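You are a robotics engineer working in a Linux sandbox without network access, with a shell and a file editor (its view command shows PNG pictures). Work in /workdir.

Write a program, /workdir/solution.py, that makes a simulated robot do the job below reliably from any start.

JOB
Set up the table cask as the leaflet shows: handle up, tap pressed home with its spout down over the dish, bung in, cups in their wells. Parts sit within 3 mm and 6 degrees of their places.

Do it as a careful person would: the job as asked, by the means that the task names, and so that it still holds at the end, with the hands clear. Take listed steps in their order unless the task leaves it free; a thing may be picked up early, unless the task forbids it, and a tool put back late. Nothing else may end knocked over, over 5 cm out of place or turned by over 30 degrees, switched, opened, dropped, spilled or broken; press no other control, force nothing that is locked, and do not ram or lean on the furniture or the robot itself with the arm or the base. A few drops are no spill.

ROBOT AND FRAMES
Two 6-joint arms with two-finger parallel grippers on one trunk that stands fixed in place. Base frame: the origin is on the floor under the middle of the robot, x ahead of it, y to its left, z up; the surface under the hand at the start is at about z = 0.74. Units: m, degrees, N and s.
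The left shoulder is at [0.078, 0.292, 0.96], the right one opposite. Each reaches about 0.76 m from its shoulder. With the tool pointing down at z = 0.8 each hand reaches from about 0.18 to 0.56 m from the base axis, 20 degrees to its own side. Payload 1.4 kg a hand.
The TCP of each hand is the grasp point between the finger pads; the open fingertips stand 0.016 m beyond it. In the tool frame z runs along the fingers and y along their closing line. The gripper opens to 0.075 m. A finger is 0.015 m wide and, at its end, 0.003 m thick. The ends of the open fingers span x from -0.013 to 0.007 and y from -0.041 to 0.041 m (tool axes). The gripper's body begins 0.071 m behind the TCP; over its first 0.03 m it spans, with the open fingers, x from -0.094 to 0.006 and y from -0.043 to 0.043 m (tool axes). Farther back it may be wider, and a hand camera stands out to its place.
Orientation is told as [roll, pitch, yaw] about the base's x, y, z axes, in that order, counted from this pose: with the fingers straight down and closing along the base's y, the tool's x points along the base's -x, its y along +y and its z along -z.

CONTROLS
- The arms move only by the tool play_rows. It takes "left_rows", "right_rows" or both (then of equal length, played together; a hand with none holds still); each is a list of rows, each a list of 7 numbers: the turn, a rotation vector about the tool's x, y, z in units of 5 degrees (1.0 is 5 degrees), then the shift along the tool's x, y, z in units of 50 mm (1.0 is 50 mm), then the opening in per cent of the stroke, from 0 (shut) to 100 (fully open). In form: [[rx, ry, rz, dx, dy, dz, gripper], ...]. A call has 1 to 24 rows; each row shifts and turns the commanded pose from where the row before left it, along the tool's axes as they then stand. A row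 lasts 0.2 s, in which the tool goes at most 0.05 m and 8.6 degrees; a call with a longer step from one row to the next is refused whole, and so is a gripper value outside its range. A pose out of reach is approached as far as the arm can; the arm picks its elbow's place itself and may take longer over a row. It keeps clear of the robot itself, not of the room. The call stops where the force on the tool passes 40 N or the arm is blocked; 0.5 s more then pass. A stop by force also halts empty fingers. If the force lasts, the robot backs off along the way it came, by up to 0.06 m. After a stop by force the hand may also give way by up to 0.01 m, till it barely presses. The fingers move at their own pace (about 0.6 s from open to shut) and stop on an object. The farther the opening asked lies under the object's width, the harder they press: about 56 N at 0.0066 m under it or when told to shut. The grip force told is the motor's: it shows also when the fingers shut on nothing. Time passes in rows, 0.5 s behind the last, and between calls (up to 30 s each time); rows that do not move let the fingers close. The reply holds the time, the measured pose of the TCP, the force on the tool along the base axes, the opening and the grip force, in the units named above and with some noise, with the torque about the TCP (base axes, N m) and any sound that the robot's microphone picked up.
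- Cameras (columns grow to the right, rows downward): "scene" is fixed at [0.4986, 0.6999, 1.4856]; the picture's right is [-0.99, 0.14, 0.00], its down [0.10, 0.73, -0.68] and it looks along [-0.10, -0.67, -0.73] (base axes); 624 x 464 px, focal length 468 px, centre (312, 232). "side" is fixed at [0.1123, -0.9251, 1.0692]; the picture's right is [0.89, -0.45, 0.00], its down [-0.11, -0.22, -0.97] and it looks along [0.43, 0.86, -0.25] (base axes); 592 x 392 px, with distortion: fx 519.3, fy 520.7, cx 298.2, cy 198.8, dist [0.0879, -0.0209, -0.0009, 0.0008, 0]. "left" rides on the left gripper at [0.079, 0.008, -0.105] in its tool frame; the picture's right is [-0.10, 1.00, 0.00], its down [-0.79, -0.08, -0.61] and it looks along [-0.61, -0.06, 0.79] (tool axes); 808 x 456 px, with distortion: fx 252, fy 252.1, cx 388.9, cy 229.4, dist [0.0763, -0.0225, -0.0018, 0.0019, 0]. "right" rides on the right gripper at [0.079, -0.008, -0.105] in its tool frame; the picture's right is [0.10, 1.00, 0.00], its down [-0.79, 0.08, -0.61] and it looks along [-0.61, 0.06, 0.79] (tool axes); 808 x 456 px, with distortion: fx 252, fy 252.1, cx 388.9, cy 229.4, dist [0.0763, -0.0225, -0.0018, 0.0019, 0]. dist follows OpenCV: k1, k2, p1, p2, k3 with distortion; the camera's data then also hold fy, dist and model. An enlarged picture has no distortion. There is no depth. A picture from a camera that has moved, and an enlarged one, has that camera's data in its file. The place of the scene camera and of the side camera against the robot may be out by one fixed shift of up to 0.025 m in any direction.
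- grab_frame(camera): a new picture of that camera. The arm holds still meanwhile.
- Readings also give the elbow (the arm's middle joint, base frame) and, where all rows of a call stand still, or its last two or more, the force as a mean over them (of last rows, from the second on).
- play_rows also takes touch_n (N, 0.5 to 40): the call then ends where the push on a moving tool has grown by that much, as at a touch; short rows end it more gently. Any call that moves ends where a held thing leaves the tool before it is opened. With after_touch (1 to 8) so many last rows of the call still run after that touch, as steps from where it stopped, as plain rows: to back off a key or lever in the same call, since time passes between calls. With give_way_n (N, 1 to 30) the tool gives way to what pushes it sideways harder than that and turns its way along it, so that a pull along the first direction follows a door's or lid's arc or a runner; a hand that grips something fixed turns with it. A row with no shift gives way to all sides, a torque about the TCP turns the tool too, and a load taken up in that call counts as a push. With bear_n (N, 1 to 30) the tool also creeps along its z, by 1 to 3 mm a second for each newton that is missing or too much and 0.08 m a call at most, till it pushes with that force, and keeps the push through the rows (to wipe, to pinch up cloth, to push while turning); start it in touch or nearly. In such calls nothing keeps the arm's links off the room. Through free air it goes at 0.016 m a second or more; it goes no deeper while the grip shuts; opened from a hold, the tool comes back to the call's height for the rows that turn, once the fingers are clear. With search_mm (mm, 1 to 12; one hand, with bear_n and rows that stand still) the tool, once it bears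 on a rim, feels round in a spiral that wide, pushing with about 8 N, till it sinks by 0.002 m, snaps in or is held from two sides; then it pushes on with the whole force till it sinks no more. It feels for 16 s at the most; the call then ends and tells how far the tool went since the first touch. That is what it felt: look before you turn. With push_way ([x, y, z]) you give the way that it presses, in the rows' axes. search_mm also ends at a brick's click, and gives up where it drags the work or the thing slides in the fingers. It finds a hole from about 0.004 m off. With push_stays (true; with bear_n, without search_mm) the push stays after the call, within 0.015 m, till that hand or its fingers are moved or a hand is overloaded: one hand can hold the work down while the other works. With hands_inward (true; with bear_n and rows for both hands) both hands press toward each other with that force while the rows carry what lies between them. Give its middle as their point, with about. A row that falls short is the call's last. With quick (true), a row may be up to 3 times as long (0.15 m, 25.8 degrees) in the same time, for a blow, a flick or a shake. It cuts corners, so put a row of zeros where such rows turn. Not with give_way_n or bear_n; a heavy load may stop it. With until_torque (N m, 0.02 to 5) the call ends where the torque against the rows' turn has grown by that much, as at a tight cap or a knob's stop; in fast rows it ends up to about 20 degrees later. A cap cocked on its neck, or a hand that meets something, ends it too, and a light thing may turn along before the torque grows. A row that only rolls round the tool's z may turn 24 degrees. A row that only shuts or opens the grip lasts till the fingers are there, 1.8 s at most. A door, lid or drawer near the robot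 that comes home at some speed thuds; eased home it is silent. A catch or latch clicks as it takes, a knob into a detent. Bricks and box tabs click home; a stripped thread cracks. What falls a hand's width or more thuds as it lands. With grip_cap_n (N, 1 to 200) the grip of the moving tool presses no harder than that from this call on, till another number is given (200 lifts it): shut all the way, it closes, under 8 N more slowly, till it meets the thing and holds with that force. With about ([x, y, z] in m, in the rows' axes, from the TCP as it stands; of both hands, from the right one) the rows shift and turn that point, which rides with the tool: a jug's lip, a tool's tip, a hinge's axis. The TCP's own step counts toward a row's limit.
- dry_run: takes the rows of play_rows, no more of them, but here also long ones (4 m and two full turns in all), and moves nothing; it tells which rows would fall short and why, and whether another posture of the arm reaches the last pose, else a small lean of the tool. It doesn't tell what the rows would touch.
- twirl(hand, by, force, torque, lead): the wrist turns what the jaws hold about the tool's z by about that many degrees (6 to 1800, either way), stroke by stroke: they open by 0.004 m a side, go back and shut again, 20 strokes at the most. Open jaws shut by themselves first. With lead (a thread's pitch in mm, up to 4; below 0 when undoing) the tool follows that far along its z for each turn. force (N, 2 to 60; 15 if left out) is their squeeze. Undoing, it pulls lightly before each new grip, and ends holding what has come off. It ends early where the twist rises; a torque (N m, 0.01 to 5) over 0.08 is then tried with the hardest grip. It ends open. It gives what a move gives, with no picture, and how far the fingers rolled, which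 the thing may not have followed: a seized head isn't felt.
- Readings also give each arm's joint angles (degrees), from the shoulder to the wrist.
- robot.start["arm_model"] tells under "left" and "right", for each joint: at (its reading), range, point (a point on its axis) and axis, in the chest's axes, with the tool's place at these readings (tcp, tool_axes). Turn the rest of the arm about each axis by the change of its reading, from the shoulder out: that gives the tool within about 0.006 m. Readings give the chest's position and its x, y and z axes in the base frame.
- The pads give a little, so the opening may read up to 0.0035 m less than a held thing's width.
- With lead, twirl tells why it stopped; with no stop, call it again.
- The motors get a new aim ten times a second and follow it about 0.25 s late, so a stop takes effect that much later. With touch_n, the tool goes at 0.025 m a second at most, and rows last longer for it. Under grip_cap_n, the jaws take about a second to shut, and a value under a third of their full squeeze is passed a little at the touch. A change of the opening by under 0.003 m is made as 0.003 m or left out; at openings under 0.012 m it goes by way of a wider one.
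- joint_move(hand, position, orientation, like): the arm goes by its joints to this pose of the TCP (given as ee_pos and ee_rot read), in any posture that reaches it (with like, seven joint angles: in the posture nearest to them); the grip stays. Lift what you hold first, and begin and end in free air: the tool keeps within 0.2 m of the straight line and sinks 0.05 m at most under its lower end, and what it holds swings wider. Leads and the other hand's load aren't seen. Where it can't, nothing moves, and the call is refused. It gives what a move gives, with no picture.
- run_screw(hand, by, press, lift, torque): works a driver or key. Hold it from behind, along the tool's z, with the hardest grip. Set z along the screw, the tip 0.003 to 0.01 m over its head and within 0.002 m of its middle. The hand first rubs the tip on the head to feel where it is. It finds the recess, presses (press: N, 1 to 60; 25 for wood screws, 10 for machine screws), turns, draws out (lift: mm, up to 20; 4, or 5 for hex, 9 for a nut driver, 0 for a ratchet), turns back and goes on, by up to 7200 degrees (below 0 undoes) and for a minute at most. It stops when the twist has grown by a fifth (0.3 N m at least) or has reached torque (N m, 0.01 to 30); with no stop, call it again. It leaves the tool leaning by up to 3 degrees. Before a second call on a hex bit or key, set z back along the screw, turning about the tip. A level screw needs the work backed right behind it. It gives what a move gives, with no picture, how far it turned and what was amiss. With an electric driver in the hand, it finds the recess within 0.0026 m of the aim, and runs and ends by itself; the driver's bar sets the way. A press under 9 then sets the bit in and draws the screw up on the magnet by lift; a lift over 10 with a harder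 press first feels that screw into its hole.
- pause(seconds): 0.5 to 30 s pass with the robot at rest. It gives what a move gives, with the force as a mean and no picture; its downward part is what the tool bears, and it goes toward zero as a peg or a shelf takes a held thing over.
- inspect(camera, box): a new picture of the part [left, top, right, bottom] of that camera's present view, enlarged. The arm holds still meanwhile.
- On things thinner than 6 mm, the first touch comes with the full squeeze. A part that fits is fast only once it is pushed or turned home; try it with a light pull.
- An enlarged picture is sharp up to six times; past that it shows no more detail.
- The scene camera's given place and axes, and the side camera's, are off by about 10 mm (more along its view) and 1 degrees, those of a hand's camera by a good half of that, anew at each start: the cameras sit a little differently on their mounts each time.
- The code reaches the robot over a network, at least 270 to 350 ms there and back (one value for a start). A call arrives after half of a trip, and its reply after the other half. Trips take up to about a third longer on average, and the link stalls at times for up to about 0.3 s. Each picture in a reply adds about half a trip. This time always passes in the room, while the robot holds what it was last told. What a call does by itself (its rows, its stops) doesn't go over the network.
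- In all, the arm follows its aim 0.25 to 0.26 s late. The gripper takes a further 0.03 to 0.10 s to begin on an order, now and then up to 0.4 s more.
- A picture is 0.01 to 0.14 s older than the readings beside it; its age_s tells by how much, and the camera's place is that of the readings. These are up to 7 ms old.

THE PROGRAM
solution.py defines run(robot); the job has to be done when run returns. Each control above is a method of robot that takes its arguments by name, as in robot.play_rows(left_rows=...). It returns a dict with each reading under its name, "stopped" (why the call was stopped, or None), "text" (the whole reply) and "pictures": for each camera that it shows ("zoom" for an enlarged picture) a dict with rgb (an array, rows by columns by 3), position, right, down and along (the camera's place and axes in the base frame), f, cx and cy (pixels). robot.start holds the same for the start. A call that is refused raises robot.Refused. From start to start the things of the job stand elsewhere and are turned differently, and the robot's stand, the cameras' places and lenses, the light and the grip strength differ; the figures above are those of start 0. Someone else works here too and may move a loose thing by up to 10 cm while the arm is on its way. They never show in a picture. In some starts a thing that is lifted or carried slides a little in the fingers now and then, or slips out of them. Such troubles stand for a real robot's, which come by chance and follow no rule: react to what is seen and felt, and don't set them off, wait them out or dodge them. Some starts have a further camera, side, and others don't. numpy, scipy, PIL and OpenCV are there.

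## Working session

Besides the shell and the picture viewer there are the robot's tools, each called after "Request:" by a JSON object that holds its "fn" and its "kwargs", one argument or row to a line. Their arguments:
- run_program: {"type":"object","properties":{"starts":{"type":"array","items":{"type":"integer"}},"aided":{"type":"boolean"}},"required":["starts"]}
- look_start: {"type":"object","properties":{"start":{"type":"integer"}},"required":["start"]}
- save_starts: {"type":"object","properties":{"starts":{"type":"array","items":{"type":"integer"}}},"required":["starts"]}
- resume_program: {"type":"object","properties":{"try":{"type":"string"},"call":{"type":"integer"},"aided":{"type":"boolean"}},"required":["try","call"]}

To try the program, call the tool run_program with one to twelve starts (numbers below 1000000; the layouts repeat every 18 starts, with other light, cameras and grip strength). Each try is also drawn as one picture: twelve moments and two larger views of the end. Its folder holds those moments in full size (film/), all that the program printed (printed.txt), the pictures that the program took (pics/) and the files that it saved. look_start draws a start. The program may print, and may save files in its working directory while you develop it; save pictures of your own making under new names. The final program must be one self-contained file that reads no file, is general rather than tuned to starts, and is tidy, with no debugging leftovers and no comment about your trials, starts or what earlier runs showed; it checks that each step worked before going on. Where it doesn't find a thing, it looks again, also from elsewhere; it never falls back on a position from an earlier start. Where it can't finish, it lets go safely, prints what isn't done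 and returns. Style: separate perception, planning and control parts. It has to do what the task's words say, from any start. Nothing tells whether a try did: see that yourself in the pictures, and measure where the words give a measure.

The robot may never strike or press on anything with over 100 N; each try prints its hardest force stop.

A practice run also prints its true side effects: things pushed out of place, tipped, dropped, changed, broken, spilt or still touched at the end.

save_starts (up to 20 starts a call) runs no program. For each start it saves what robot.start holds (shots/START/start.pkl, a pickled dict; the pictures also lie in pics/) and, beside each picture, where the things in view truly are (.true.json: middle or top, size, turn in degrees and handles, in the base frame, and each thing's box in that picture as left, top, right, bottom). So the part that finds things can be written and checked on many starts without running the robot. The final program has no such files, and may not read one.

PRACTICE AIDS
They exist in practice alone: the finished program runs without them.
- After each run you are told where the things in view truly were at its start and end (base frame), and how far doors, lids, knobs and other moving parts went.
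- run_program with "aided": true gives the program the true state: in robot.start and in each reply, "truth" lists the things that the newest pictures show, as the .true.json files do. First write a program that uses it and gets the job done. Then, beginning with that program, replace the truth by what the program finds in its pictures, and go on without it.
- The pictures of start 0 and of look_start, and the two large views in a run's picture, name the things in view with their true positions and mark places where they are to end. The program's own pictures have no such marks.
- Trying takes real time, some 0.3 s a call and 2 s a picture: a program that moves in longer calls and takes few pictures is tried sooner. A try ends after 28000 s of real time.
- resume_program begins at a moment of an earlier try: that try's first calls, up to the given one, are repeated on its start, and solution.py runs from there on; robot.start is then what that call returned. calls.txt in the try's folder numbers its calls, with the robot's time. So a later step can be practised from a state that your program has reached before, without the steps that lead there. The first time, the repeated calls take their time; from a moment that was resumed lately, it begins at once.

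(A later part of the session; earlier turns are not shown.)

```bash
cd /workdir; wc src/*
```

```text
   124    481   3758 src/00_head.py
   147    845   6861 src/05_mesh.py
   140   1001   6599 src/10_shapes.py
   121    890   5760 src/20_robot.py
   260   1517  12411 src/30_edges.py
   397   2037  17314 src/40_world.py
   173   1008   9016 src/45_eyes.py
   278   1680  14949 src/50_finder.py
   163    885   7440 src/60_space.py
   209   1553  10568 src/62_grasps.py
    64    367   2684 src/63_seats.py
   284   1738  15466 src/64_plan.py
    89    560   4599 src/66_tow.py
   270   1517  12648 src/70_arm.py
   293   1198  11988 src/74_hands.py
   241    950  10159 src/80_job.py
  3253  18227 152220 total
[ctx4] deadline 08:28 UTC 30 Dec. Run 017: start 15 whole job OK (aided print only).
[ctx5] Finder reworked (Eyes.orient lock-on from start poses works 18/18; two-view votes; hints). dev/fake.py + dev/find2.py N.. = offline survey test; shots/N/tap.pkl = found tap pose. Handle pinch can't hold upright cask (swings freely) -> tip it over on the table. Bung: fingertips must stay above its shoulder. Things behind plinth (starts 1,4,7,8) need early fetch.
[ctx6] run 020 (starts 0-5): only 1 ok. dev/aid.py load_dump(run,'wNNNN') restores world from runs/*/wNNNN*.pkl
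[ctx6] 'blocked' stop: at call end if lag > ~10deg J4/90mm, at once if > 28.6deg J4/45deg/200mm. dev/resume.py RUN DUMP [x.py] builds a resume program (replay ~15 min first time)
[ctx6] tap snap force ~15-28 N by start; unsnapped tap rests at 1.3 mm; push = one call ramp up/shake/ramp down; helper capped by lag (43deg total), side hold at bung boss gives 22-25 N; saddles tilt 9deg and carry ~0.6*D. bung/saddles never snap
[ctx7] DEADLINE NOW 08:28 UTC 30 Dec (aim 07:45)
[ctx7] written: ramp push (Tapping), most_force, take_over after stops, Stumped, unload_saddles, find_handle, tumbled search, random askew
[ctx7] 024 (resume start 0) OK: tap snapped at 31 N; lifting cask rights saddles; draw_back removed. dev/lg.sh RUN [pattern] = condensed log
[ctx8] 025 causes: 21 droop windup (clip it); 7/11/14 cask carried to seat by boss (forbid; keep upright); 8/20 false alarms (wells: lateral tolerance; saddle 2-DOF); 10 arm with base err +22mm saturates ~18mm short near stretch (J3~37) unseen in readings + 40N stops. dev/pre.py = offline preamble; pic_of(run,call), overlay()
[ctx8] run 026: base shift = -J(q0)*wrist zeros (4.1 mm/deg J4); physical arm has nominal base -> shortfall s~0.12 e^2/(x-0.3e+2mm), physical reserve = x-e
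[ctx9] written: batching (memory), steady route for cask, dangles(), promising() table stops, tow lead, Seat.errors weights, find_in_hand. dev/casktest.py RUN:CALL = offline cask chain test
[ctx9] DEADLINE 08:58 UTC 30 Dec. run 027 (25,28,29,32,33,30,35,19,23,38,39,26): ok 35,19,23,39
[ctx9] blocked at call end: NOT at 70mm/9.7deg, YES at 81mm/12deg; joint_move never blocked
```

```bash
cd /workdir; cat src/70_arm*; cat src/80_job*
```

```text
# ======================================================================================
# Control: moving a soft arm along true joint angles
# ======================================================================================

DROOP = np.array([0, 0.2, 0.15, 0, 0, 0]) * DEG
FRICTION = np.array([0.35, 0.5, 0.7, 0.8, 0.55, 0.55]) * DEG
FRICTION_PER_LOAD = np.array([0, 0.08, 0, 0, 0, 0]) * DEG
ROCKING = np.array([0.95, 2.4, -1.9, 1.7, 1.3, 1.2]) * DEG
SHAKING = 0.6 * ROCKING * (-1) ** (np.add.outer(np.arange(20), [3, 0, 0, 0, 3, 3]) // 2)
SCATTER = np.array([0.1, 0.17, 0.2, 0.13, 0.06, 0.08]) * DEG
EXTRA_DELAY = np.array([0, 0, 0, 0.1, 0.1, 0.1])
ROW_TIME = 0.2
FAST, BRISK, SLOW, GENTLE = 0.16, 0.08, 0.04, 0.03
EVERY_JOINT = np.ones(6, bool)
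NO_FORCE = np.zeros(3)


class Trouble(Exception):
    """Something did not go as planned; the step can be tried again."""


class Blocked(Trouble):
    """The arm has stopped against something."""


class Stumped(Trouble):
    """There is no plan, and little hope that another try finds one."""


class Strayed(Trouble):
    def __init__(self, thing):
        super().__init__(f'the {thing.kind.name} is not where it was')
        self.thing = thing


class Arm:
    """Commands for one arm.

    droop is how far its joints would hang off their aims without friction. exit is the way back to
    free air while the hand is at work among things. gripped is the opening at which the jaws
    took hold. snapped tells that a part was heard to go home.
    """

    def __init__(self, robot, world, limb):
        self.robot, self.world, self.limb = robot, world, limb
        self.droop = DROOP
        self.friction = FRICTION.copy()
        self.grip = 100.0
        self.gripped = 0.0
        self.exit = None
        self.snapped = False

    def note(self, reply):
        for limb in self.world.limbs:
            limb.note(reply)
        self.snapped |= 'snap' in reply['text']

    def told_tool(self, aims):
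        return self.limb.root @ link_frames(aims)[..., 6, :, :]

    def take_over(self):
        """Gives the arm its present place as an absolute aim, from which the rows then count."""
        limb = self.limb
        aim = np.clip(self.aims(limb.q), JOINT_LOW - 2 * DEG, JOINT_HIGH + 2 * DEG)
        tool = self.told_tool(aim)
        angles = Rotation.from_matrix(tool[:3, :3] * [-1, 1, -1]).as_euler('xyz', degrees=True)
        with contextlib.suppress(self.robot.Refused):
            reply = self.robot.joint_move(hand=limb.name, position=tool[:3, 3].tolist(),
                                          orientation=angles.tolist(), like=limb.as_told(aim))
            limb.aim = limb.read(reply) if reply['stopped'] else aim
            self.note(reply)

    def rows(self, aims):
        """The rows that lead from the present aim through these."""
        tools = self.told_tool(np.r_[[self.limb.aim], aims])
        moves = pose_twist(inverse(tools[:-1]) @ tools[1:])
        return np.c_[moves[:, 3:] / (5 * DEG), moves[:, :3] / (50 * MM), np.full(len(moves), self.grip)]

    def play(self, aims, partner=None, partner_aims=None, **options):
        """Leads the motors through these aims, a row each. Raises Trouble if the arm is stopped.

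        The other arm, if given as partner, goes through aims of its own in the same rows.
        """
        arms = [self, partner] if partner else [self]
        paths = np.clip([aims, partner_aims] if partner else [aims], JOINT_LOW - 2 * DEG, JOINT_HIGH + 2 * DEG)
        steps = [np.array([arm.limb.aim for arm in arms])]
        for step in np.swapaxes(paths, 0, 1):
            for count in itertools.count(2):
                parts = np.linspace(steps[-1], step, count)
                moves = pose_twist(inverse(self.told_tool(parts[:-1])) @ self.told_tool(parts[1:]))
                if norm(moves[..., :3]).max() < 48 * MM and norm(moves[..., 3:]).max() < 8.3 * DEG:
                    break
            steps += list(parts[1:])
        for first in range(1, len(steps), 24):
            part = dict(zip(arms, np.swapaxes(steps[first:first + 24], 0, 1)))
            rows = {arm.limb.name + '_rows': arm.rows(part[arm]).tolist() for arm in arms}
            reply = self.robot.play_rows(**rows, **options)
            for arm in arms:
                arm.limb.aim = arm.limb.read(reply) if reply['stopped'] else part[arm][-1]
            self.note(reply)
            if reply['stopped']:
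                for arm in arms:
                    arm.take_over()
                raise (Blocked if 'blocked' in reply['stopped'] else Trouble)(reply['stopped'])

    def rest(self, seconds=0.6):
        self.note(self.robot.pause(seconds=seconds))

    def jaws(self, opening, force=200):
        self.grip = float(np.clip(100 * opening / STROKE, 0, 100))
        self.play([self.limb.aim] * 3, grip_cap_n=force)

    def holds(self):
        """Whether the jaws still have what they took."""
        return self.limb.opening > max(0.35 * self.gripped, 0.6 * MM)

    def aims(self, q, ways=0, force=NO_FORCE, point=np.zeros(3)):
        """Aims that bring the joints to the true angles q, each moving the way given by ways.

        With force, the point of the hand (in the tool's frame) also presses with it.
        """
        limb = self.limb
        frames = link_frames(q)

        def torques_of(force, point):
            return joint_torques(frames, frames[..., 6, :3, :3] @ point + frames[..., 6, :3, 3], force)

        weight = own_weight(frames)
        load = sum(torques_of(thing.kind.mass * GRAVITY, apply(inverse(limb.T), thing.middle))
                   for thing in self.world.riders(limb))
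        lead = (ways * (self.friction + FRICTION_PER_LOAD * abs(weight + load)) - self.droop
                + (torques_of(force, point) - load) / STIFFNESS)
        return q - limb.error(weight - STIFFNESS * lead) + lead

    def learn_droop(self, change):
        self.droop = DROOP + np.clip(self.droop + change - DROOP, -1.8 * DEG, 1.8 * DEG)

    def follow(self, path, speed=FAST):
        """Goes from where the arm is through the true joint angles of path."""
        path = np.r_[[self.limb.q], path]
        lengths = np.maximum(joint_distance(path[1:], path[:-1]),
                             norm(np.diff(path[:, 3:], axis=0)) * 0.27)
        total = np.r_[0, np.cumsum(lengths)]
        if total[-1] < 0.2 * MM:
            return
        count = 1 + int(total[-1] / (speed * ROW_TIME))
        paces = np.r_[0.5, np.ones(count), 0.6, 0.3] if speed > SLOW else np.ones(count)
        marks = np.r_[0, np.cumsum(paces)] / paces.sum() * total[-1]
        q = np.stack([np.interp(marks, total, column) for column in path.T], -1)
        steps = np.diff(q, axis=0)
        ways, way = [], np.zeros(6)
        for step in steps:
            way = np.clip(way + step / (0.12 * DEG), -1, 1)
            ways.append(way)
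        ahead = np.r_[steps[1:], np.zeros((1, 6))] * EXTRA_DELAY / ROW_TIME
        aims = self.aims(q[1:], np.array(ways)) + ahead
        self.play(np.r_[aims, aims[-1:], aims[-1:]])
        if speed == SLOW:
            beyond = np.clip(self.limb.q - q[-1], -0.6 * DEG, 0.6 * DEG) * (abs(q[-1] - q[0]) > 1.2 * DEG)
            self.learn_droop(0.25 * beyond)
            self.friction -= 0.25 * beyond * way

    def angles_for(self, tools, point=np.zeros(3)):
        q = self.limb.reach(tools, point)
        if np.any(self.limb.margin(q) < -1 * DEG):
            raise Trouble('out of reach')
        return q

    def glide(self, tool, speed=SLOW):
        """Goes the straight way to a pose of the tool."""
        start = self.limb.T
        shares = np.linspace(0, 1, 3 + int(norm(tool[:3, 3] - start[:3, 3]) / (10 * MM)))[1:]
        self.follow(self.angles_for(part_way(start, tool, shares)), speed)

    def withdraw(self, distance):
        """Goes back along exit, as far as the arm can."""
        way, self.exit = self.exit, None
        for share in (1, 0.7, 0.4):
            tool = shift(way * distance * share) @ self.limb.T
            if self.limb.margin(self.limb.reach(tool)) > 0:
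                return self.glide(tool)

    def relax(self):
        """Stays in place with no push left in the motors."""
        self.play([self.aims(self.limb.q)] * 2)

    def rock(self, q, joints=EVERY_JOINT):
        """Rocks some joints about q with a dying swing, which friction can't stop far from q."""
        limb = self.limb
        middle = self.aims(np.where(joints, q, limb.q))
        swing = np.repeat(np.r_[np.linspace(1, 0.37, 10) * (-1) ** np.arange(10), 0], 2)
        self.play(middle + swing[:, None] * ROCKING * joints)
        self.learn_droop(0.5 * np.clip(limb.q - q, -0.6 * DEG, 0.6 * DEG) * joints)

    def levers(self, point):
        """How a point of the hand and the hand's turn change with each joint."""
        frames = self.limb.frames()
        return jacobian(frames, apply(frames[6], point))

    def settle(self, tool, tolerance):
        """Rocks those joints into place that keep the tool from this pose."""
        for _ in range(3):
            q = self.angles_for(tool)
            if norm(tool[:3, 3] - self.limb.T[:3, 3]) > tolerance:
                off = abs(q - self.limb.q) * norm(self.levers(np.zeros(3))[:3].T)
                self.rock(q, off > min(0.4 * tolerance, 0.9 * off.max()))

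    def lead_joint(self, point, way):
        """The joint that, turning alone, takes a point of the hand most nearly along way."""
        levers = self.levers(point)[:3].T
        return int(np.argmax(abs(unit(levers) @ way) * (norm(levers) > 0.1) - [0, 0, 0, 0.1, 0.1, 1]))

    def line_up(self, tool, point, way, gap, tolerance, tries=10):
        """Stands gap short of a pose, so that one joint alone can take a point of the hand there.

        Gives how far the point would miss its place.
        """
        limb = self.limb
        tool = limb.frames(self.angles_for(tool, point))[6]
        lead = self.lead_joint(point, way)
        others = np.arange(6) != lead
        for attempt in range(tries + 1):
            J = self.levers(point)
            drive = J[:, lead] / (J[:3, lead] @ way)
            miss = np.r_[apply(tool, point) - apply(limb.T, point),
                         turn_vector(tool[:3, :3] @ limb.T[:3, :3].T)]
            ahead = miss[:3] @ way
            miss -= drive * ahead
            J = J - np.outer(drive, way @ J[:3])
            placed = 0.6 * gap < ahead < 2 * gap and norm(miss[3:]) < 1.3 * DEG
            if placed and norm(miss[:3]) < tolerance or attempt == tries:
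                return norm(miss[:3])
            if not placed or norm(miss[:3]) > 5 * MM:
                q = self.angles_for(tool)
                q[lead] -= gap / (self.levers(point)[:3, lead] @ way)
                self.rock(q, others if 0.6 * gap < ahead < 2 * gap else EVERY_JOINT)
                continue
            options = []
            for count in (1, 2, 3):
                for joints in map(list, itertools.combinations(np.flatnonzero(others), count)):
                    scale = np.r_[np.ones(3), np.full(3, tolerance / (1.5 * DEG))]
                    A, b = J[:, joints] * scale[:, None], miss * scale
                    step = np.linalg.lstsq(A, b, rcond=None)[0]
                    options.append((np.sum((A @ step - b) ** 2) + np.sum((A * SCATTER[joints]) ** 2), joints, step))
            _, joints, step = min(options, key=lambda option: option[0])
            q = limb.q
            q[joints] += step
            self.rock(q, np.isin(np.arange(6), joints))

    def advance(self, point, way, distance):
        """Takes a point of the hand along way by turning one joint, while friction holds the rest."""
        limb = self.limb
        lead = self.lead_joint(point, way)
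        step = np.eye(6)[lead] * distance / (self.levers(point)[:3, lead] @ way)
        shares = np.r_[np.linspace(0, 1, 3 + int(distance / (5 * MM))), 1, 1]
        goal = limb.q + step
        self.play(self.aims(limb.q + shares[:, None] * step, np.sign(step)))
        for _ in range(3):
            if (goal - limb.q)[lead] / step[lead] * distance > 2 * MM:
                self.play([limb.aim + np.sign(step) * 0.3 * DEG] * 2)

    def press(self, tool, point, force):
        """Goes to a pose while a point of the hand presses with a force; shaking overcomes friction."""
        start, q = self.limb.q, self.angles_for(tool, point)
        shares = np.minimum(np.arange(1, 21) / 10, 1)[:, None]
        aims = self.aims(start + shares * (q - start), 0, shares * force, point)
        with contextlib.suppress(Blocked):
            self.play(np.r_[aims + SHAKING, aims[-1:], [self.aims(q)] * 2])


# ======================================================================================
# The job
# ======================================================================================

LOOKOUTS = [(0.5, 0.25), (0.5, -0.25), (0.62, 0.45), (0.62, -0.45), (0.3, 0.3), (0.3, -0.3), (0.68, 0.1),
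            (0.68, -0.1), (0.35, 0.05), (0.45, 0.55), (0.45, -0.55)]
TRIES = 14


class Job:
    def __init__(self, robot):
        self.robot = robot
        self.world = World(robot.start)
        self.eyes = Eyes(robot, self.world)
        self.finder = Finder(self.world, self.eyes)
        self.planner = Planner(self.world)
        self.towing = Towing(self.world, self.planner)
        self.hands = Hands(robot, self.world, self.eyes, self.planner)
        self.seats = []
        self.homes = {}
        self.setbacks = 0

    def missing(self):
        return [thing for thing in self.world.things if not thing.known]

    def look_out(self, x, y):
        """Points the nearer free hand at a spot of the table. Gives its camera, or None."""
        point = np.array([x, y, TABLE_Z])
        for limb in sorted(self.world.limbs, key=lambda limb: norm(limb.root[:3, 3] - point)):
            q = None if limb.held else self.planner.viewpoint(limb, point)
            if q is not None:
                self.hands.arms[limb].jaws(STROKE)
                self.hands.travel(limb, q)
                return self.world.hand_cameras[limb]
        return None

    def search(self, spots=()):
        """Looks for all that is missing: from where the cameras are, then from over spots of the table."""
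        sought = self.missing()
        self.finder.hints = list(spots)
        self.finder.scan(self.world.cameras)
        lookouts = iter(LOOKOUTS)
        for count in range(len(LOOKOUTS)):
            if not self.missing():
                break
            spot = self.finder.hints.pop(0) if self.finder.hints and count % 3 != 2 else next(lookouts)
            camera = self.look_out(*spot)
            if camera:
                self.finder.scan([camera])
                self.hands.park(camera.limb)
            if count == 1 and self.missing():
                self.finder.scan(self.world.fixed_cameras)
        for base in map(self.world.one, (PLINTH, RACK)):
            if base.known:
                self.homes.setdefault(base, base.T)
        cask = self.world.one(CASK)
        if cask in sought and cask.known:
            self.look_out(*cask.middle[:2])
            self.eyes.find_handle(cask)

    def survey(self):
        for limb, arm in self.hands.arms.items():
            self.eyes.find_mount(limb)
            arm.take_over()
        self.search()

    def find_again(self, thing):
        """Searches for a lost thing; one that is still in the jaws is first set down with care."""
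        limb = thing.limb
        if limb and self.hands.arms[limb].holds():
            if self.eyes.find_in_hand(thing):
                return
            move = self.planner.move_aside(thing)
            if move:
                self.hands.put_down(thing, move, by_sight=False)
        spot = thing.middle[:2]
        if isinstance(thing.base, Thing) and self.look_out(*spot) and thing not in self.eyes.look(thing):
            return
        thing.set_on(None)
        thing.tumbled = thing.kind.mass > 0
        for lost in [thing, *self.world.riders(thing)]:
            lost.known = False
        self.homes.pop(thing, None)
        self.search([spot])
        for seat in self.seats:
            if seat.holds(thing, 3):
                thing.set_on(seat.base)

    def recover(self, trouble):
        """Gets both hands into free air, and what is known back in step with the room."""
        strayed = [trouble.thing] if isinstance(trouble, Strayed) else []
        for limb, arm in self.hands.arms.items():
            if arm.exit is not None:
                arm.relax()
                if not limb.held:
                    arm.jaws(limb.opening + 2 * JAW_ROOM)
                arm.withdraw(LIFT)
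            if limb.held and limb.held not in strayed:
                arm.rest(1)
                if not arm.holds() or limb.held in self.eyes.look(limb.held):
                    strayed.append(limb.held)
        for thing in strayed:
            self.find_again(thing)

    def attempt(self, step, *arguments):
        """Runs a step and tells whether it went through; if not, makes ready for another try."""
        trouble = None
        for _ in range(4):
            try:
                self.recover(trouble) if trouble else step(*arguments)
                return trouble is None
            except (Trouble, self.robot.Refused) as error:
                trouble = error
                self.setbacks += 4 if isinstance(error, Stumped) else 1
        return False

    def filler(self, seat):
        return next((thing for thing in self.world.all(seat.kind) if seat.holds(thing)), None)

    def make_room(self, base):
        """Slides the plinth or the rack a little if its work is out of easy reach."""
        tasks = (self.towing.rack_tasks() if base.kind is RACK else
                 self.towing.plinth_tasks(self.seats, [seat for seat in self.seats if not self.filler(seat)]))
        tow = self.towing.plan(base, self.homes[base], tasks)
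        if tow:
            self.empty_hands()
            self.hands.tow(base, *tow)

    def empty_hands(self, but=None):
        for limb in self.world.limbs:
            if limb.held and limb.held is not but:
                move = self.planner.move_aside(limb.held)
                if move is None:
                    raise Stumped(f'no room for the {limb.held.kind.name}')
                self.hands.put_down(limb.held, move)

    def fetch(self, thing):
        """Moves a thing to a handier part of the table."""
        if not thing.limb:
            move = self.planner.move_aside(thing)
            if move is None:
                return
            self.hands.pick(thing, move)
        self.empty_hands()

    def clear_the_way(self):
        """Fetches what the assembled parts would put out of reach."""
        for _ in range(5):
            things = self.planner.shut_in(self.seats)
            if not things:
                break
            self.attempt(self.fetch, things[0]) or self.attempt(self.empty_hands)

    def choose(self, seat):
        """The thing for a seat: one in a hand or half in the seat, else the handiest spare one."""
        spare = [thing for thing in self.world.all(seat.kind)
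                 if thing.known and not any(other.holds(thing, 4) for other in self.seats if other is not seat)]
        return min(spare, default=None, key=lambda thing: (
            not thing.limb, not seat.holds(thing, 8),
            thing.T[0, 3] if seat.kind is SADDLE else norm(thing.middle - seat.T[:3, 3])))

    def unload_saddles(self, cradle):
        """Lifts the cask, so that a saddle that has given way under it can right itself."""
        cask = self.world.one(CASK)
        self.empty_hands()
        move = self.planner.next_move(cask, cradle)
        if move is None:
            raise Stumped('no way to lift the cask')
        self.hands.pick(cask, move)
        self.hands.check_cradle()

    def fill(self, seat):
        cradle = next(other for other in self.seats if other.kind is CASK)
        if seat in cradle.needs and cradle.holds(self.world.one(CASK), 15):
            return self.unload_saddles(cradle)
        thing, move = self.choose(seat), None
        if thing is None:
            self.search()
            self.setbacks += 3 * (self.choose(seat) is None)
            raise Stumped(f'no {seat.kind.name} in sight')
        self.empty_hands(but=thing)
        for _ in range(10):
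            move = self.planner.next_move(thing, seat, move)
            if move is None:
                self.make_room(thing.base if thing.base is self.world.one(RACK) else self.world.one(PLINTH))
                raise Stumped(f'no way to bring the {thing.kind.name}')
            if thing.limb is not move.limb:
                self.hands.pick(thing, move)
            elif move.via:
                self.hands.put_down(thing, move)
            else:
                return (Tapping if seat.kind is TAP else Seating)(self.hands, thing, seat, move).run()

    def review(self):
        """Measures every seated thing once more, with both hands looking down on the plinth."""
        x, y = self.world.one(PLINTH).middle[:2]
        for limb in self.world.limbs:
            self.hands.park(limb)
        self.look_out(x, y)
        for thing in self.world.riders(self.world.one(PLINTH)):
            self.hands.see(thing)

    def assemble(self):
        tries = dict.fromkeys(self.seats, 0)
        for _ in range(3):
            while True:
                seat = next((seat for seat in self.seats if not self.filler(seat) and tries[seat] < TRIES
                             and all(map(self.filler, seat.needs))), None)
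                if seat is None:
                    break
                self.setbacks = 0
                self.attempt(self.fill, seat)
                tries[seat] += max(self.setbacks, 1)
            self.attempt(self.empty_hands)
            if self.attempt(self.review) and all(self.filler(seat) or tries[seat] >= TRIES for seat in self.seats):
                break

    def run(self):
        self.attempt(self.survey) or self.attempt(self.search)
        plinth, rack = self.world.one(PLINTH), self.world.one(RACK)
        if not plinth.known:
            return print('Not done: the plinth is nowhere to be seen.')
        self.seats = leaflet_steps(self.world)
        for base in (plinth, rack):
            if base.known:
                self.attempt(self.make_room, base) or self.attempt(self.make_room, base)
        self.finish()

    def finish(self):
        self.clear_the_way()
        self.assemble()
        for limb in self.world.limbs:
            self.attempt(self.hands.park, limb)
        undone = [seat.kind.name for seat in self.seats if not self.filler(seat)]
        print('Not in place: ' + ', '.join(undone) if undone else 'The cask is set up.')


def run(robot):
    Job(robot).run()
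```

```bash
cd /workdir; cat src/74_hands*; cat src/45_eyes*
```

```text
# ======================================================================================
# Control: taking, carrying, seating and leaving things
# ======================================================================================

GRIP_FORCES = {CUP: 30, DISH: 30}
TOW_GRIPS = {PLINTH: 200, RACK: 12}
TOW_LEAD = np.array([2.5, 2, 2, 6, 6, 6]) * DEG
STAND_OFF = 9 * MM
SADDLE_WOBBLE = spread((0.1, 0.4, 0.4), (4, 0.3, 0.3))


class Hands:
    def __init__(self, robot, world, eyes, planner):
        self.world, self.eyes, self.planner = world, eyes, planner
        self.arms = {limb: Arm(robot, world, limb) for limb in world.limbs}

    def travel(self, limb, q):
        """Goes through free air to the true joint angles q."""
        arm = self.arms[limb]
        load = [apply(inverse(limb.T) @ thing.T, thing.kind.points) for thing in self.world.riders(limb)]
        for _ in range(3):
            path = route(Space(self.world, limb), limb.q, q, limb.opening, np.concatenate(load) if load else None,
                         self.planner.rng, steady=limb.held is self.world.one(CASK))
            if path is None:
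                raise Trouble('no way there')
            arm.follow(path[1:])
            if abs(limb.q - q).max() > 3 * DEG:
                arm.rest(1.5)
            if abs(limb.q - q).max() < 3 * DEG:
                return
            arm.take_over()
        raise Trouble('the arm does not follow')

    def park(self, limb):
        q = self.planner.park(limb)
        if joint_distance(limb.q, q) > 30 * MM:
            self.travel(limb, q)

    def see(self, thing, **options):
        """Measures a thing. Raises Strayed if it, or a large one near it, is not at its place."""
        for other in self.eyes.look(thing, **options):
            if other in self.eyes.look(other):
                raise Strayed(other)

    def check_cradle(self):
        """Measures the cask and the saddles, which may have given way."""
        cask = self.world.one(CASK)
        cask.loosen(2, 4)
        for saddle in self.world.all(SADDLE):
            self.world.filter.loosen(saddle.place, SADDLE_WOBBLE)
        for thing in [cask, *self.world.all(SADDLE)]:
            self.see(thing)

    def grasp(self, thing, move, force=200):
        """Shuts the jaws on a thing."""
        limb = move.limb
        arm = self.arms[limb]

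        def tool(back):
            return shift(move.take_way * back) @ thing.T @ move.grasp

        arm.jaws(move.opening)
        self.travel(limb, arm.angles_for(tool(BACK_OFF)))
        if thing.base is None:
            thing.loosen(1, 3)
        self.see(thing)
        if not thing.limb and far_apart(move.start, thing.T, 20 * MM, 12 * DEG):
            raise Trouble(f'the {thing.kind.name} has moved')
        arm.exit = move.take_way
        arm.glide(tool(0.4 * BACK_OFF))
        self.see(thing, cameras=[self.world.hand_cameras[limb]])
        arm.glide(tool(0))
        arm.settle(tool(0), 2 * MM)
        arm.jaws(0, force)
        arm.rest()
        if not 0.7 * move.width - 6 * MM < limb.opening < move.width + 4 * MM or limb.opening < 0.8 * MM:
            raise Strayed(thing)

    def pick(self, thing, move):
        """Takes a thing from where it is, which may be the other hand."""
        limb, giver = move.limb, thing.limb
        arm = self.arms[limb]
        if not giver:
            self.park(self.world.other(limb))
        self.grasp(thing, move, GRIP_FORCES.get(thing.kind, 200))
        if giver:
            self.arms[giver].jaws(giver.opening + 2 * JAW_ROOM + 2 * MM)
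        thing.set_on(limb)
        thing.loosen(1.5, 3)
        arm.gripped = limb.opening
        arm.exit = giver.T[:3, 2] if giver else Z
        if tips_over(thing.kind, thing.T, move.grasp):
            arm.follow(arm.angles_for(thing.T @ TIPPING @ inverse(thing.place.value)), BRISK)
            arm.exit = None
        else:
            arm.withdraw(LIFT)
        if giver:
            self.park(giver)
        self.see(thing)

    def release(self, limb, way, base=None):
        """Opens the hand and draws it back; what it held now rests on base, or on the table."""
        arm, thing = self.arms[limb], limb.held
        if thing:
            thing.set_on(limb if base is None else base)
            thing.loosen(1, 2)
            thing.set_on(base)
        arm.exit = way
        arm.jaws(limb.opening + 2 * JAW_ROOM + 2 * MM)
        arm.withdraw(BACK_OFF)

    def check_grip(self, thing, move):
        self.see(thing, spot=move.goal[:3, 3])
        if far_apart(inverse(move.grasp), thing.place.value, 4 * MM, 7 * DEG):
            raise Trouble(f'the {thing.kind.name} has slid in the fingers')

    def put_down(self, thing, move, by_sight=True):
        """Leaves a held thing on the table, or holds it out for the other hand."""
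        limb = thing.limb
        arm = self.arms[limb]
        poses = [shift(Z * LIFT) @ move.goal]
        if tips_over(thing.kind, move.goal, move.grasp):
            poses = move.goal @ TIPPING[::-1]

        def tools(poses):
            return poses @ inverse(thing.place.value)

        self.park(self.world.other(limb))
        self.travel(limb, arm.angles_for(tools(move.goal if move.in_air else poses[0])))
        if move.in_air:
            return self.see(thing)
        if by_sight:
            self.check_grip(thing, move)
        arm.exit = Z
        arm.follow(arm.angles_for(tools(poses)), BRISK)
        arm.glide(tools(at(0, 0, -3) @ move.goal), GENTLE)
        arm.relax()
        self.release(limb, move.leave_way)
        if by_sight:
            self.see(thing)

    def tow(self, base, handle, move):
        """Slides a base over the table by the thing handle, which is the base itself or stands in it."""
        limb = move.limb
        arm = self.arms[limb]
        self.park(self.world.other(limb))
        self.grasp(handle, move, TOW_GRIPS[base.kind])
        goal = move.goal @ inverse(handle.T) @ base.T
        held = inverse(limb.T) @ base.T
        lead = np.zeros(6)
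        for share in (0.5, 1, 1):
            q = arm.angles_for(part_way(base.T, goal, share) @ inverse(held))
            arm.follow([q + lead], GENTLE)
            lead = np.clip(lead + 0.8 * (q - limb.q), -TOW_LEAD, TOW_LEAD)
            arm.relax()
            T = limb.T @ held
            base.put(shift(*T[:2, 3], TABLE_Z) @ spin(Z, yaw_of(T)), (3, 3, 0.5), (0.5, 0.5, 3))
            self.see(base)
            held = inverse(limb.T) @ base.T
            if not far_apart(base.T, goal, 5 * MM, 2.5 * DEG):
                break
        self.release(limb, move.leave_way)
        base.loosen(1, 1)
        self.see(base)


class Seating:
    """Puts the thing that a hand holds into its seat."""

    def __init__(self, hands, thing, seat, move):
        self.hands, self.thing, self.seat, self.move = hands, thing, seat, move
        self.limb = thing.limb
        self.arm = hands.arms[self.limb]
        self.place = inverse(seat.base.T) @ shift(-seat.up * seat.loose) @ move.goal

    def tool(self, height):
        return shift(self.seat.up * height) @ self.seat.base.T @ self.place @ inverse(self.thing.place.value)

    @property
    def tip(self):
        return apply(self.thing.place.value, self.seat.tip)

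    @property
    def height(self):
        return self.seat.height(self.thing)

    def see(self):
        self.hands.see(self.thing, spot=apply(self.seat.T, self.seat.tip))

    def approach(self):
        self.hands.travel(self.limb, self.arm.angles_for(self.tool(LIFT)))
        self.hands.check_grip(self.thing, self.move)
        if far_apart(self.move.goal, self.seat.base.T @ self.place, 20 * MM, 8 * DEG):
            raise Trouble(f'the {self.seat.base.kind.name} has moved')
        self.arm.exit = self.seat.up

    def enter(self):
        """Lines the thing up before the mouth of its seat and leads it a little way in."""
        arm, seat = self.arm, self.seat
        arm.glide(self.tool(seat.depth + STAND_OFF))
        for _ in range(6):
            arm.line_up(self.tool(seat.depth), self.tip, -seat.up, STAND_OFF, seat.slack)
            self.hands.check_grip(self.thing, self.move)
            if arm.line_up(self.tool(seat.depth), self.tip, -seat.up, STAND_OFF, seat.slack, 0) < 1.3 * seat.slack:
                break
        arm.advance(self.tip, -seat.up, self.height - max(seat.depth - 4 * MM, 0))

    def look_after_push(self):
        self.thing.loosen(0.3, 1)
        self.seat.base.loosen(0.5, 0.4)
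        self.see()

    def push_home(self):
        """Presses ever harder while the thing goes in. Tells whether it got far enough."""
        seat, height = self.seat, np.inf
        self.arm.snapped = False
        for force in seat.forces:
            self.arm.press(self.tool(0), self.tip, -force * seat.up)
            self.arm.relax()
            self.look_after_push()
            before, height = height, self.height
            home = height < seat.loose / 2 + 0.6 * MM and not seat.tight
            stuck = height > seat.depth - 1.5 * MM or height > max(before - 0.4 * MM, seat.loose + 2.5 * MM)
            if home or stuck or self.arm.snapped:
                break
        return height < seat.loose + 1.8 * MM

    def run(self):
        self.hands.park(self.hands.world.other(self.limb))
        self.approach()
        for _ in range(4):
            self.enter()
            if self.push_home() or self.seat.tight and self.height < self.seat.depth - 4 * MM:
                self.hands.release(self.limb, self.move.leave_way, self.seat.base)
                return self.hands.see(self.thing)
        raise Trouble(f'the {self.thing.kind.name} does not go in')


class Tapping(Seating):
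    """Presses the tap home while the other hand holds the cask down in its saddles and against it."""

    RAMP = np.r_[np.arange(1, 7) / 6, np.ones(10), np.arange(5, -1, -1) / 6][:, None]
    SHAKES = np.pad(SHAKING[:10], ((6, 6), (0, 0)))

    def __init__(self, hands, thing, seat, move):
        super().__init__(hands, thing, seat, move)
        self.cask, self.cradle = seat.base, seat.needs[0]
        self.helper = hands.arms[hands.world.other(self.limb)]
        self.hold = hands.planner.hold(self.helper.limb, thing)

    def push_home(self):
        """Pushes ever harder till the tap snaps in. Each push ebbs within its call, as a lasting one is stopped."""
        arm, helper, seat = self.arm, self.helper, self.seat
        held_at = helper.limb.q
        counter = counter_force(self.cask.T, helper.limb.T)
        most = most_force(helper.limb, held_at, counter)
        arm.snapped = False
        for force in seat.forces:
            q = arm.angles_for(self.tool(max(self.height - 1 * MM, 0)), self.tip)
            try:
                arm.play(arm.aims(q, 0, -self.RAMP * force * seat.up, self.tip) + self.SHAKES, helper,
                         helper.aims(held_at, 0, self.RAMP * min(force - 2.5, most) * counter - 3 * Z, PAD))
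            except Blocked:
                most *= 0.9
            self.look_after_push()
            if arm.snapped or self.cradle.errors(self.cask)[0] > 22 * MM or force > 10 and self.height > 5 * MM:
                return arm.snapped
        return self.height < 0.6 * MM

    def run(self):
        hands = self.hands
        if self.hold is None:
            raise Stumped('no way to hold the cask')
        hands.park(self.limb)
        hands.grasp(self.cask, self.hold)
        self.cask.loosen(1, 1)
        hands.see(self.cask)
        self.approach()
        for _ in range(3):
            self.enter()
            if self.push_home():
                break
            if not self.cradle.holds(self.cask, 3):
                raise Trouble('the cask gives way')
        else:
            raise Trouble('the tap does not go in')
        hands.release(self.limb, self.move.leave_way, self.cask)
        self.helper.relax()
        hands.release(self.helper.limb, self.hold.leave_way)
        hands.check_cradle()
        hands.see(self.thing)


# ======================================================================================
# Perception: measuring things that are about where they are thought to be
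# ======================================================================================

GOOD_MATCH, SURE_MATCH = 0.6, 0.82
UPSETS = [(0.03, 0.03, 0), (2, 2, 0), (8, 12, 0), (2, 2, 0.25)]
GREAT_UPSETS = [(8, 12, 0), (14, 12, 0), (8, 25, 0.2), (15, 30, 0.2), (15, 30, 0)]
LANDMARKS = (PLINTH, CASK, SADDLE)
ANCHORS = (PLINTH, LEAFLET, CASK, RACK, BLOCK)
CUBE = np.array(list(itertools.product((-1, 1), repeat=3)))


class Eyes:
    def __init__(self, robot, world):
        self.robot, self.world, self.filter = robot, world, world.filter
        self.rng = np.random.default_rng(0)

    def zoom(self, camera, points=None):
        """A picture of these points of the room, or of all that the camera sees."""
        box_ = [0, 0, *map(int, camera.size)]
        if points is not None:
            box_ = camera.box_around(apply(inverse(camera.T), points))
        return Picture(self.robot.inspect(camera=camera.name, box=box_)['pictures']['zoom'])

    def find_mount(self, limb):
        """Learns how the hand's camera sits from the edges of its own empty fingers."""
        camera = self.world.hand_cameras[limb]
        fingers = finger_mesh(limb.opening, FINGER[3:])
        reach = apply(limb.T, fingers.ends.reshape(-1, 3))
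        picture = self.zoom(camera, np.concatenate([reach + corner * 12 * MM for corner in CUBE]))
        guess = camera.mount.guess().inverse()
        fit = fit_mesh(fingers, picture, guess.T, self.filter.cov_of(guess), None, self.rng)
        if fit and fit.match > GOOD_MATCH:
            self.filter.learn(guess, fit.T, fit.weight / 4, fit.pull / 4)
            return True
        return False

    def anchors(self):
        return [thing for thing in self.world.known() if thing.kind in ANCHORS and not thing.limb]

    def oriented(self, camera):
        """Whether it is well known where the things are as seen from this camera."""
        anchors = self.anchors()
        if not anchors:
            return True
        guess = camera.guess().inverse() @ anchors[0].guess()
        R = guess.T[:3, :3]
        return np.trace((R @ self.filter.cov_of(guess)[:3, :3] @ R.T)[:2, :2]) < (7 * MM) ** 2

    def orient(self, camera, picture):
        """Finds a camera's place from all the large things at once. Tells whether it could."""
        anchors = self.anchors()
        if anchors and not self.oriented(camera):
            first = anchors[0]
            meshes = [thing.kind.mesh.moved(inverse(first.T) @ thing.T) for thing in anchors]
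            guess = camera.guess().inverse() @ first.guess()
            fits = [fit_mesh(sum(meshes[1:], meshes[0]), picture, guess.T, self.filter.cov_of(guess) * widen,
                             self.world.screens(camera)(*anchors), self.rng) for widen in (1, 1, 2.5)]
            fit = max(filter(None, fits), key=lambda fit: fit.merit, default=None)
            if fit is None or fit.match < GOOD_MATCH or fit.outline.length < 500:
                return False
            self.filter.learn(guess, fit.T, np.linalg.inv(spread(3, 0.6)))
        for thing in anchors:
            if thing.kind in LANDMARKS:
                self.track(thing, [(camera, picture)], UPSETS[:1])
        return self.oriented(camera)

    def outline(self, thing, camera, picture, screen):
        """The thing's outline in a picture, or None where too little of it is in sight."""
        T = inverse(camera.T) @ thing.T
        points = apply(T, thing.kind.points)
        if not np.any(picture.holds(picture.project(points)) & (points[:, 2] > 0)):
            return None
        outline = Outline(thing.kind.mesh, T, picture, screen)
        enough = outline.length > 90 and outline.share > (0.3 if thing.kind.radius < 0.04 else 0.08)
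        return outline if enough else None

    def measure(self, thing, shots):
        """Learns from a thing in some pictures. Gives how well it then matches them, or None."""
        for camera, picture in shots:
            screen = self.world.screens(camera)(thing)
            if self.outline(thing, camera, picture, screen):
                guess = camera.guess().inverse() @ thing.guess()
                fit = fit_mesh(thing.kind.mesh, picture, guess.T, self.filter.cov_of(guess), screen, self.rng)
                if fit and fit.match > GOOD_MATCH:
                    self.filter.learn(guess, fit.T, fit.weight, fit.pull)
        found = np.array(list(self.matches(thing, shots).values()))
        return float(np.average(found[:, 0], weights=np.minimum(found[:, 1], 600))) if len(found) else None

    def matches(self, thing, shots):
        """For each camera that shows a thing, the share of its outline that is on edges, and its length."""
        found = {}
        for camera, picture in shots:
            outline = self.outline(thing, camera, picture, self.world.screens(camera)(thing))
            if outline:
                found[camera] = edge_match(picture, outline), outline.length
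        return found

    def track(self, thing, shots, upsets):
        """Measures a thing that may have been upset. Gives how well it matches: 0 if lost, None if unseen.

        Each upset is its shift and turn, and how far the arms' joints are off (millimetres, degrees).
        """
        before = kept = self.filter.save()
        best = 0
        for *upset, wander in upsets:
            if wander and best:
                break
            self.filter.restore(before)
            thing.loosen(*upset)
            for limb in self.world.limbs:
                self.filter.loosen(limb.wander, np.eye(6) * (wander * DEG) ** 2)
            match = self.measure(thing, shots)
            if match is None:
                break
            if match > max(best + 0.04, GOOD_MATCH):
                best, kept = match, self.filter.save()
            if best > SURE_MATCH:
                break
        self.filter.restore(kept)
        return best if best or match is not None else None

    def in_sight(self, camera, thing, view=None):
        """The share of a thing that a camera sees, or would see from the pose view."""
        points = apply(inverse(camera.T if view is None else view) @ thing.T, thing.kind.points)
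        return np.mean(camera.holds(points) & ~self.world.screens(camera, view)(thing).hides(points))

    def shots(self, thing, spot=None, cameras=None, rim=14 * MM):
        """A close picture of a thing, and of the point spot, from each camera that sees the thing."""
        shots = []
        for camera in self.world.cameras if cameras is None else cameras:
            if self.oriented(camera) and self.in_sight(camera, thing) > 0.15:
                guess = camera.guess().inverse() @ thing.guess()
                room = rim + 2.5 * np.sqrt(np.trace(self.filter.cov_of(guess)[:3, :3]))
                points = apply(thing.T, thing.kind.points)
                if spot is not None:
                    points = np.r_[points, spot + CUBE * 12 * MM]
                shots.append((camera, self.zoom(camera, np.concatenate([points + c * room for c in unit(CUBE)]))))
        return shots

    def look(self, thing, **options):
        """Measures a thing and the large ones about it. Gives those that don't match their places."""
        shots = self.shots(thing, **options)
        others = [other for other in self.world.known() if other.kind in LANDMARKS and not other.goes_with(thing)]
        strayed = [other for other in others if self.track(other, shots, UPSETS[:2]) == 0]
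        return [thing] * (self.track(thing, shots, UPSETS) == 0) + strayed

    def try_places(self, thing, places, cov, rim):
        """Measures a thing from each of these places on its base. Keeps the best match, if it is a good one."""
        shots = self.shots(thing, rim=rim)
        before = self.filter.save()
        best = GOOD_MATCH, before
        for place in places:
            self.filter.restore(before)
            thing.place.value = place
            self.filter.loosen(thing.place, cov)
            best = max(best, (self.measure(thing, shots) or 0, self.filter.save()), key=lambda tried: tried[0])
        self.filter.restore(best[1])
        return best[1] is not before

    def find_handle(self, cask):
        """Tries every turn of the cask about its axis, since its round body matches in all of them."""
        turns = spin(Z, np.arange(0, 360, 15) * DEG)
        self.try_places(cask, cask.place.value @ turns, spread((2, 2, 0), (0, 0, 6)), 45 * MM)

    def find_in_hand(self, thing):
        """Looks for a held thing that has slid in the jaws, or has swung about their closing line."""
        if self.track(thing, self.shots(thing, rim=40 * MM), GREAT_UPSETS):
            return True
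        swings = shift(PAD) @ spin(Y, np.arange(-90, 91, 12) * DEG) @ shift(-PAD)
        return self.try_places(thing, swings @ thing.place.value, spread(4, 5), 30 * MM + thing.kind.radius / 2)
```

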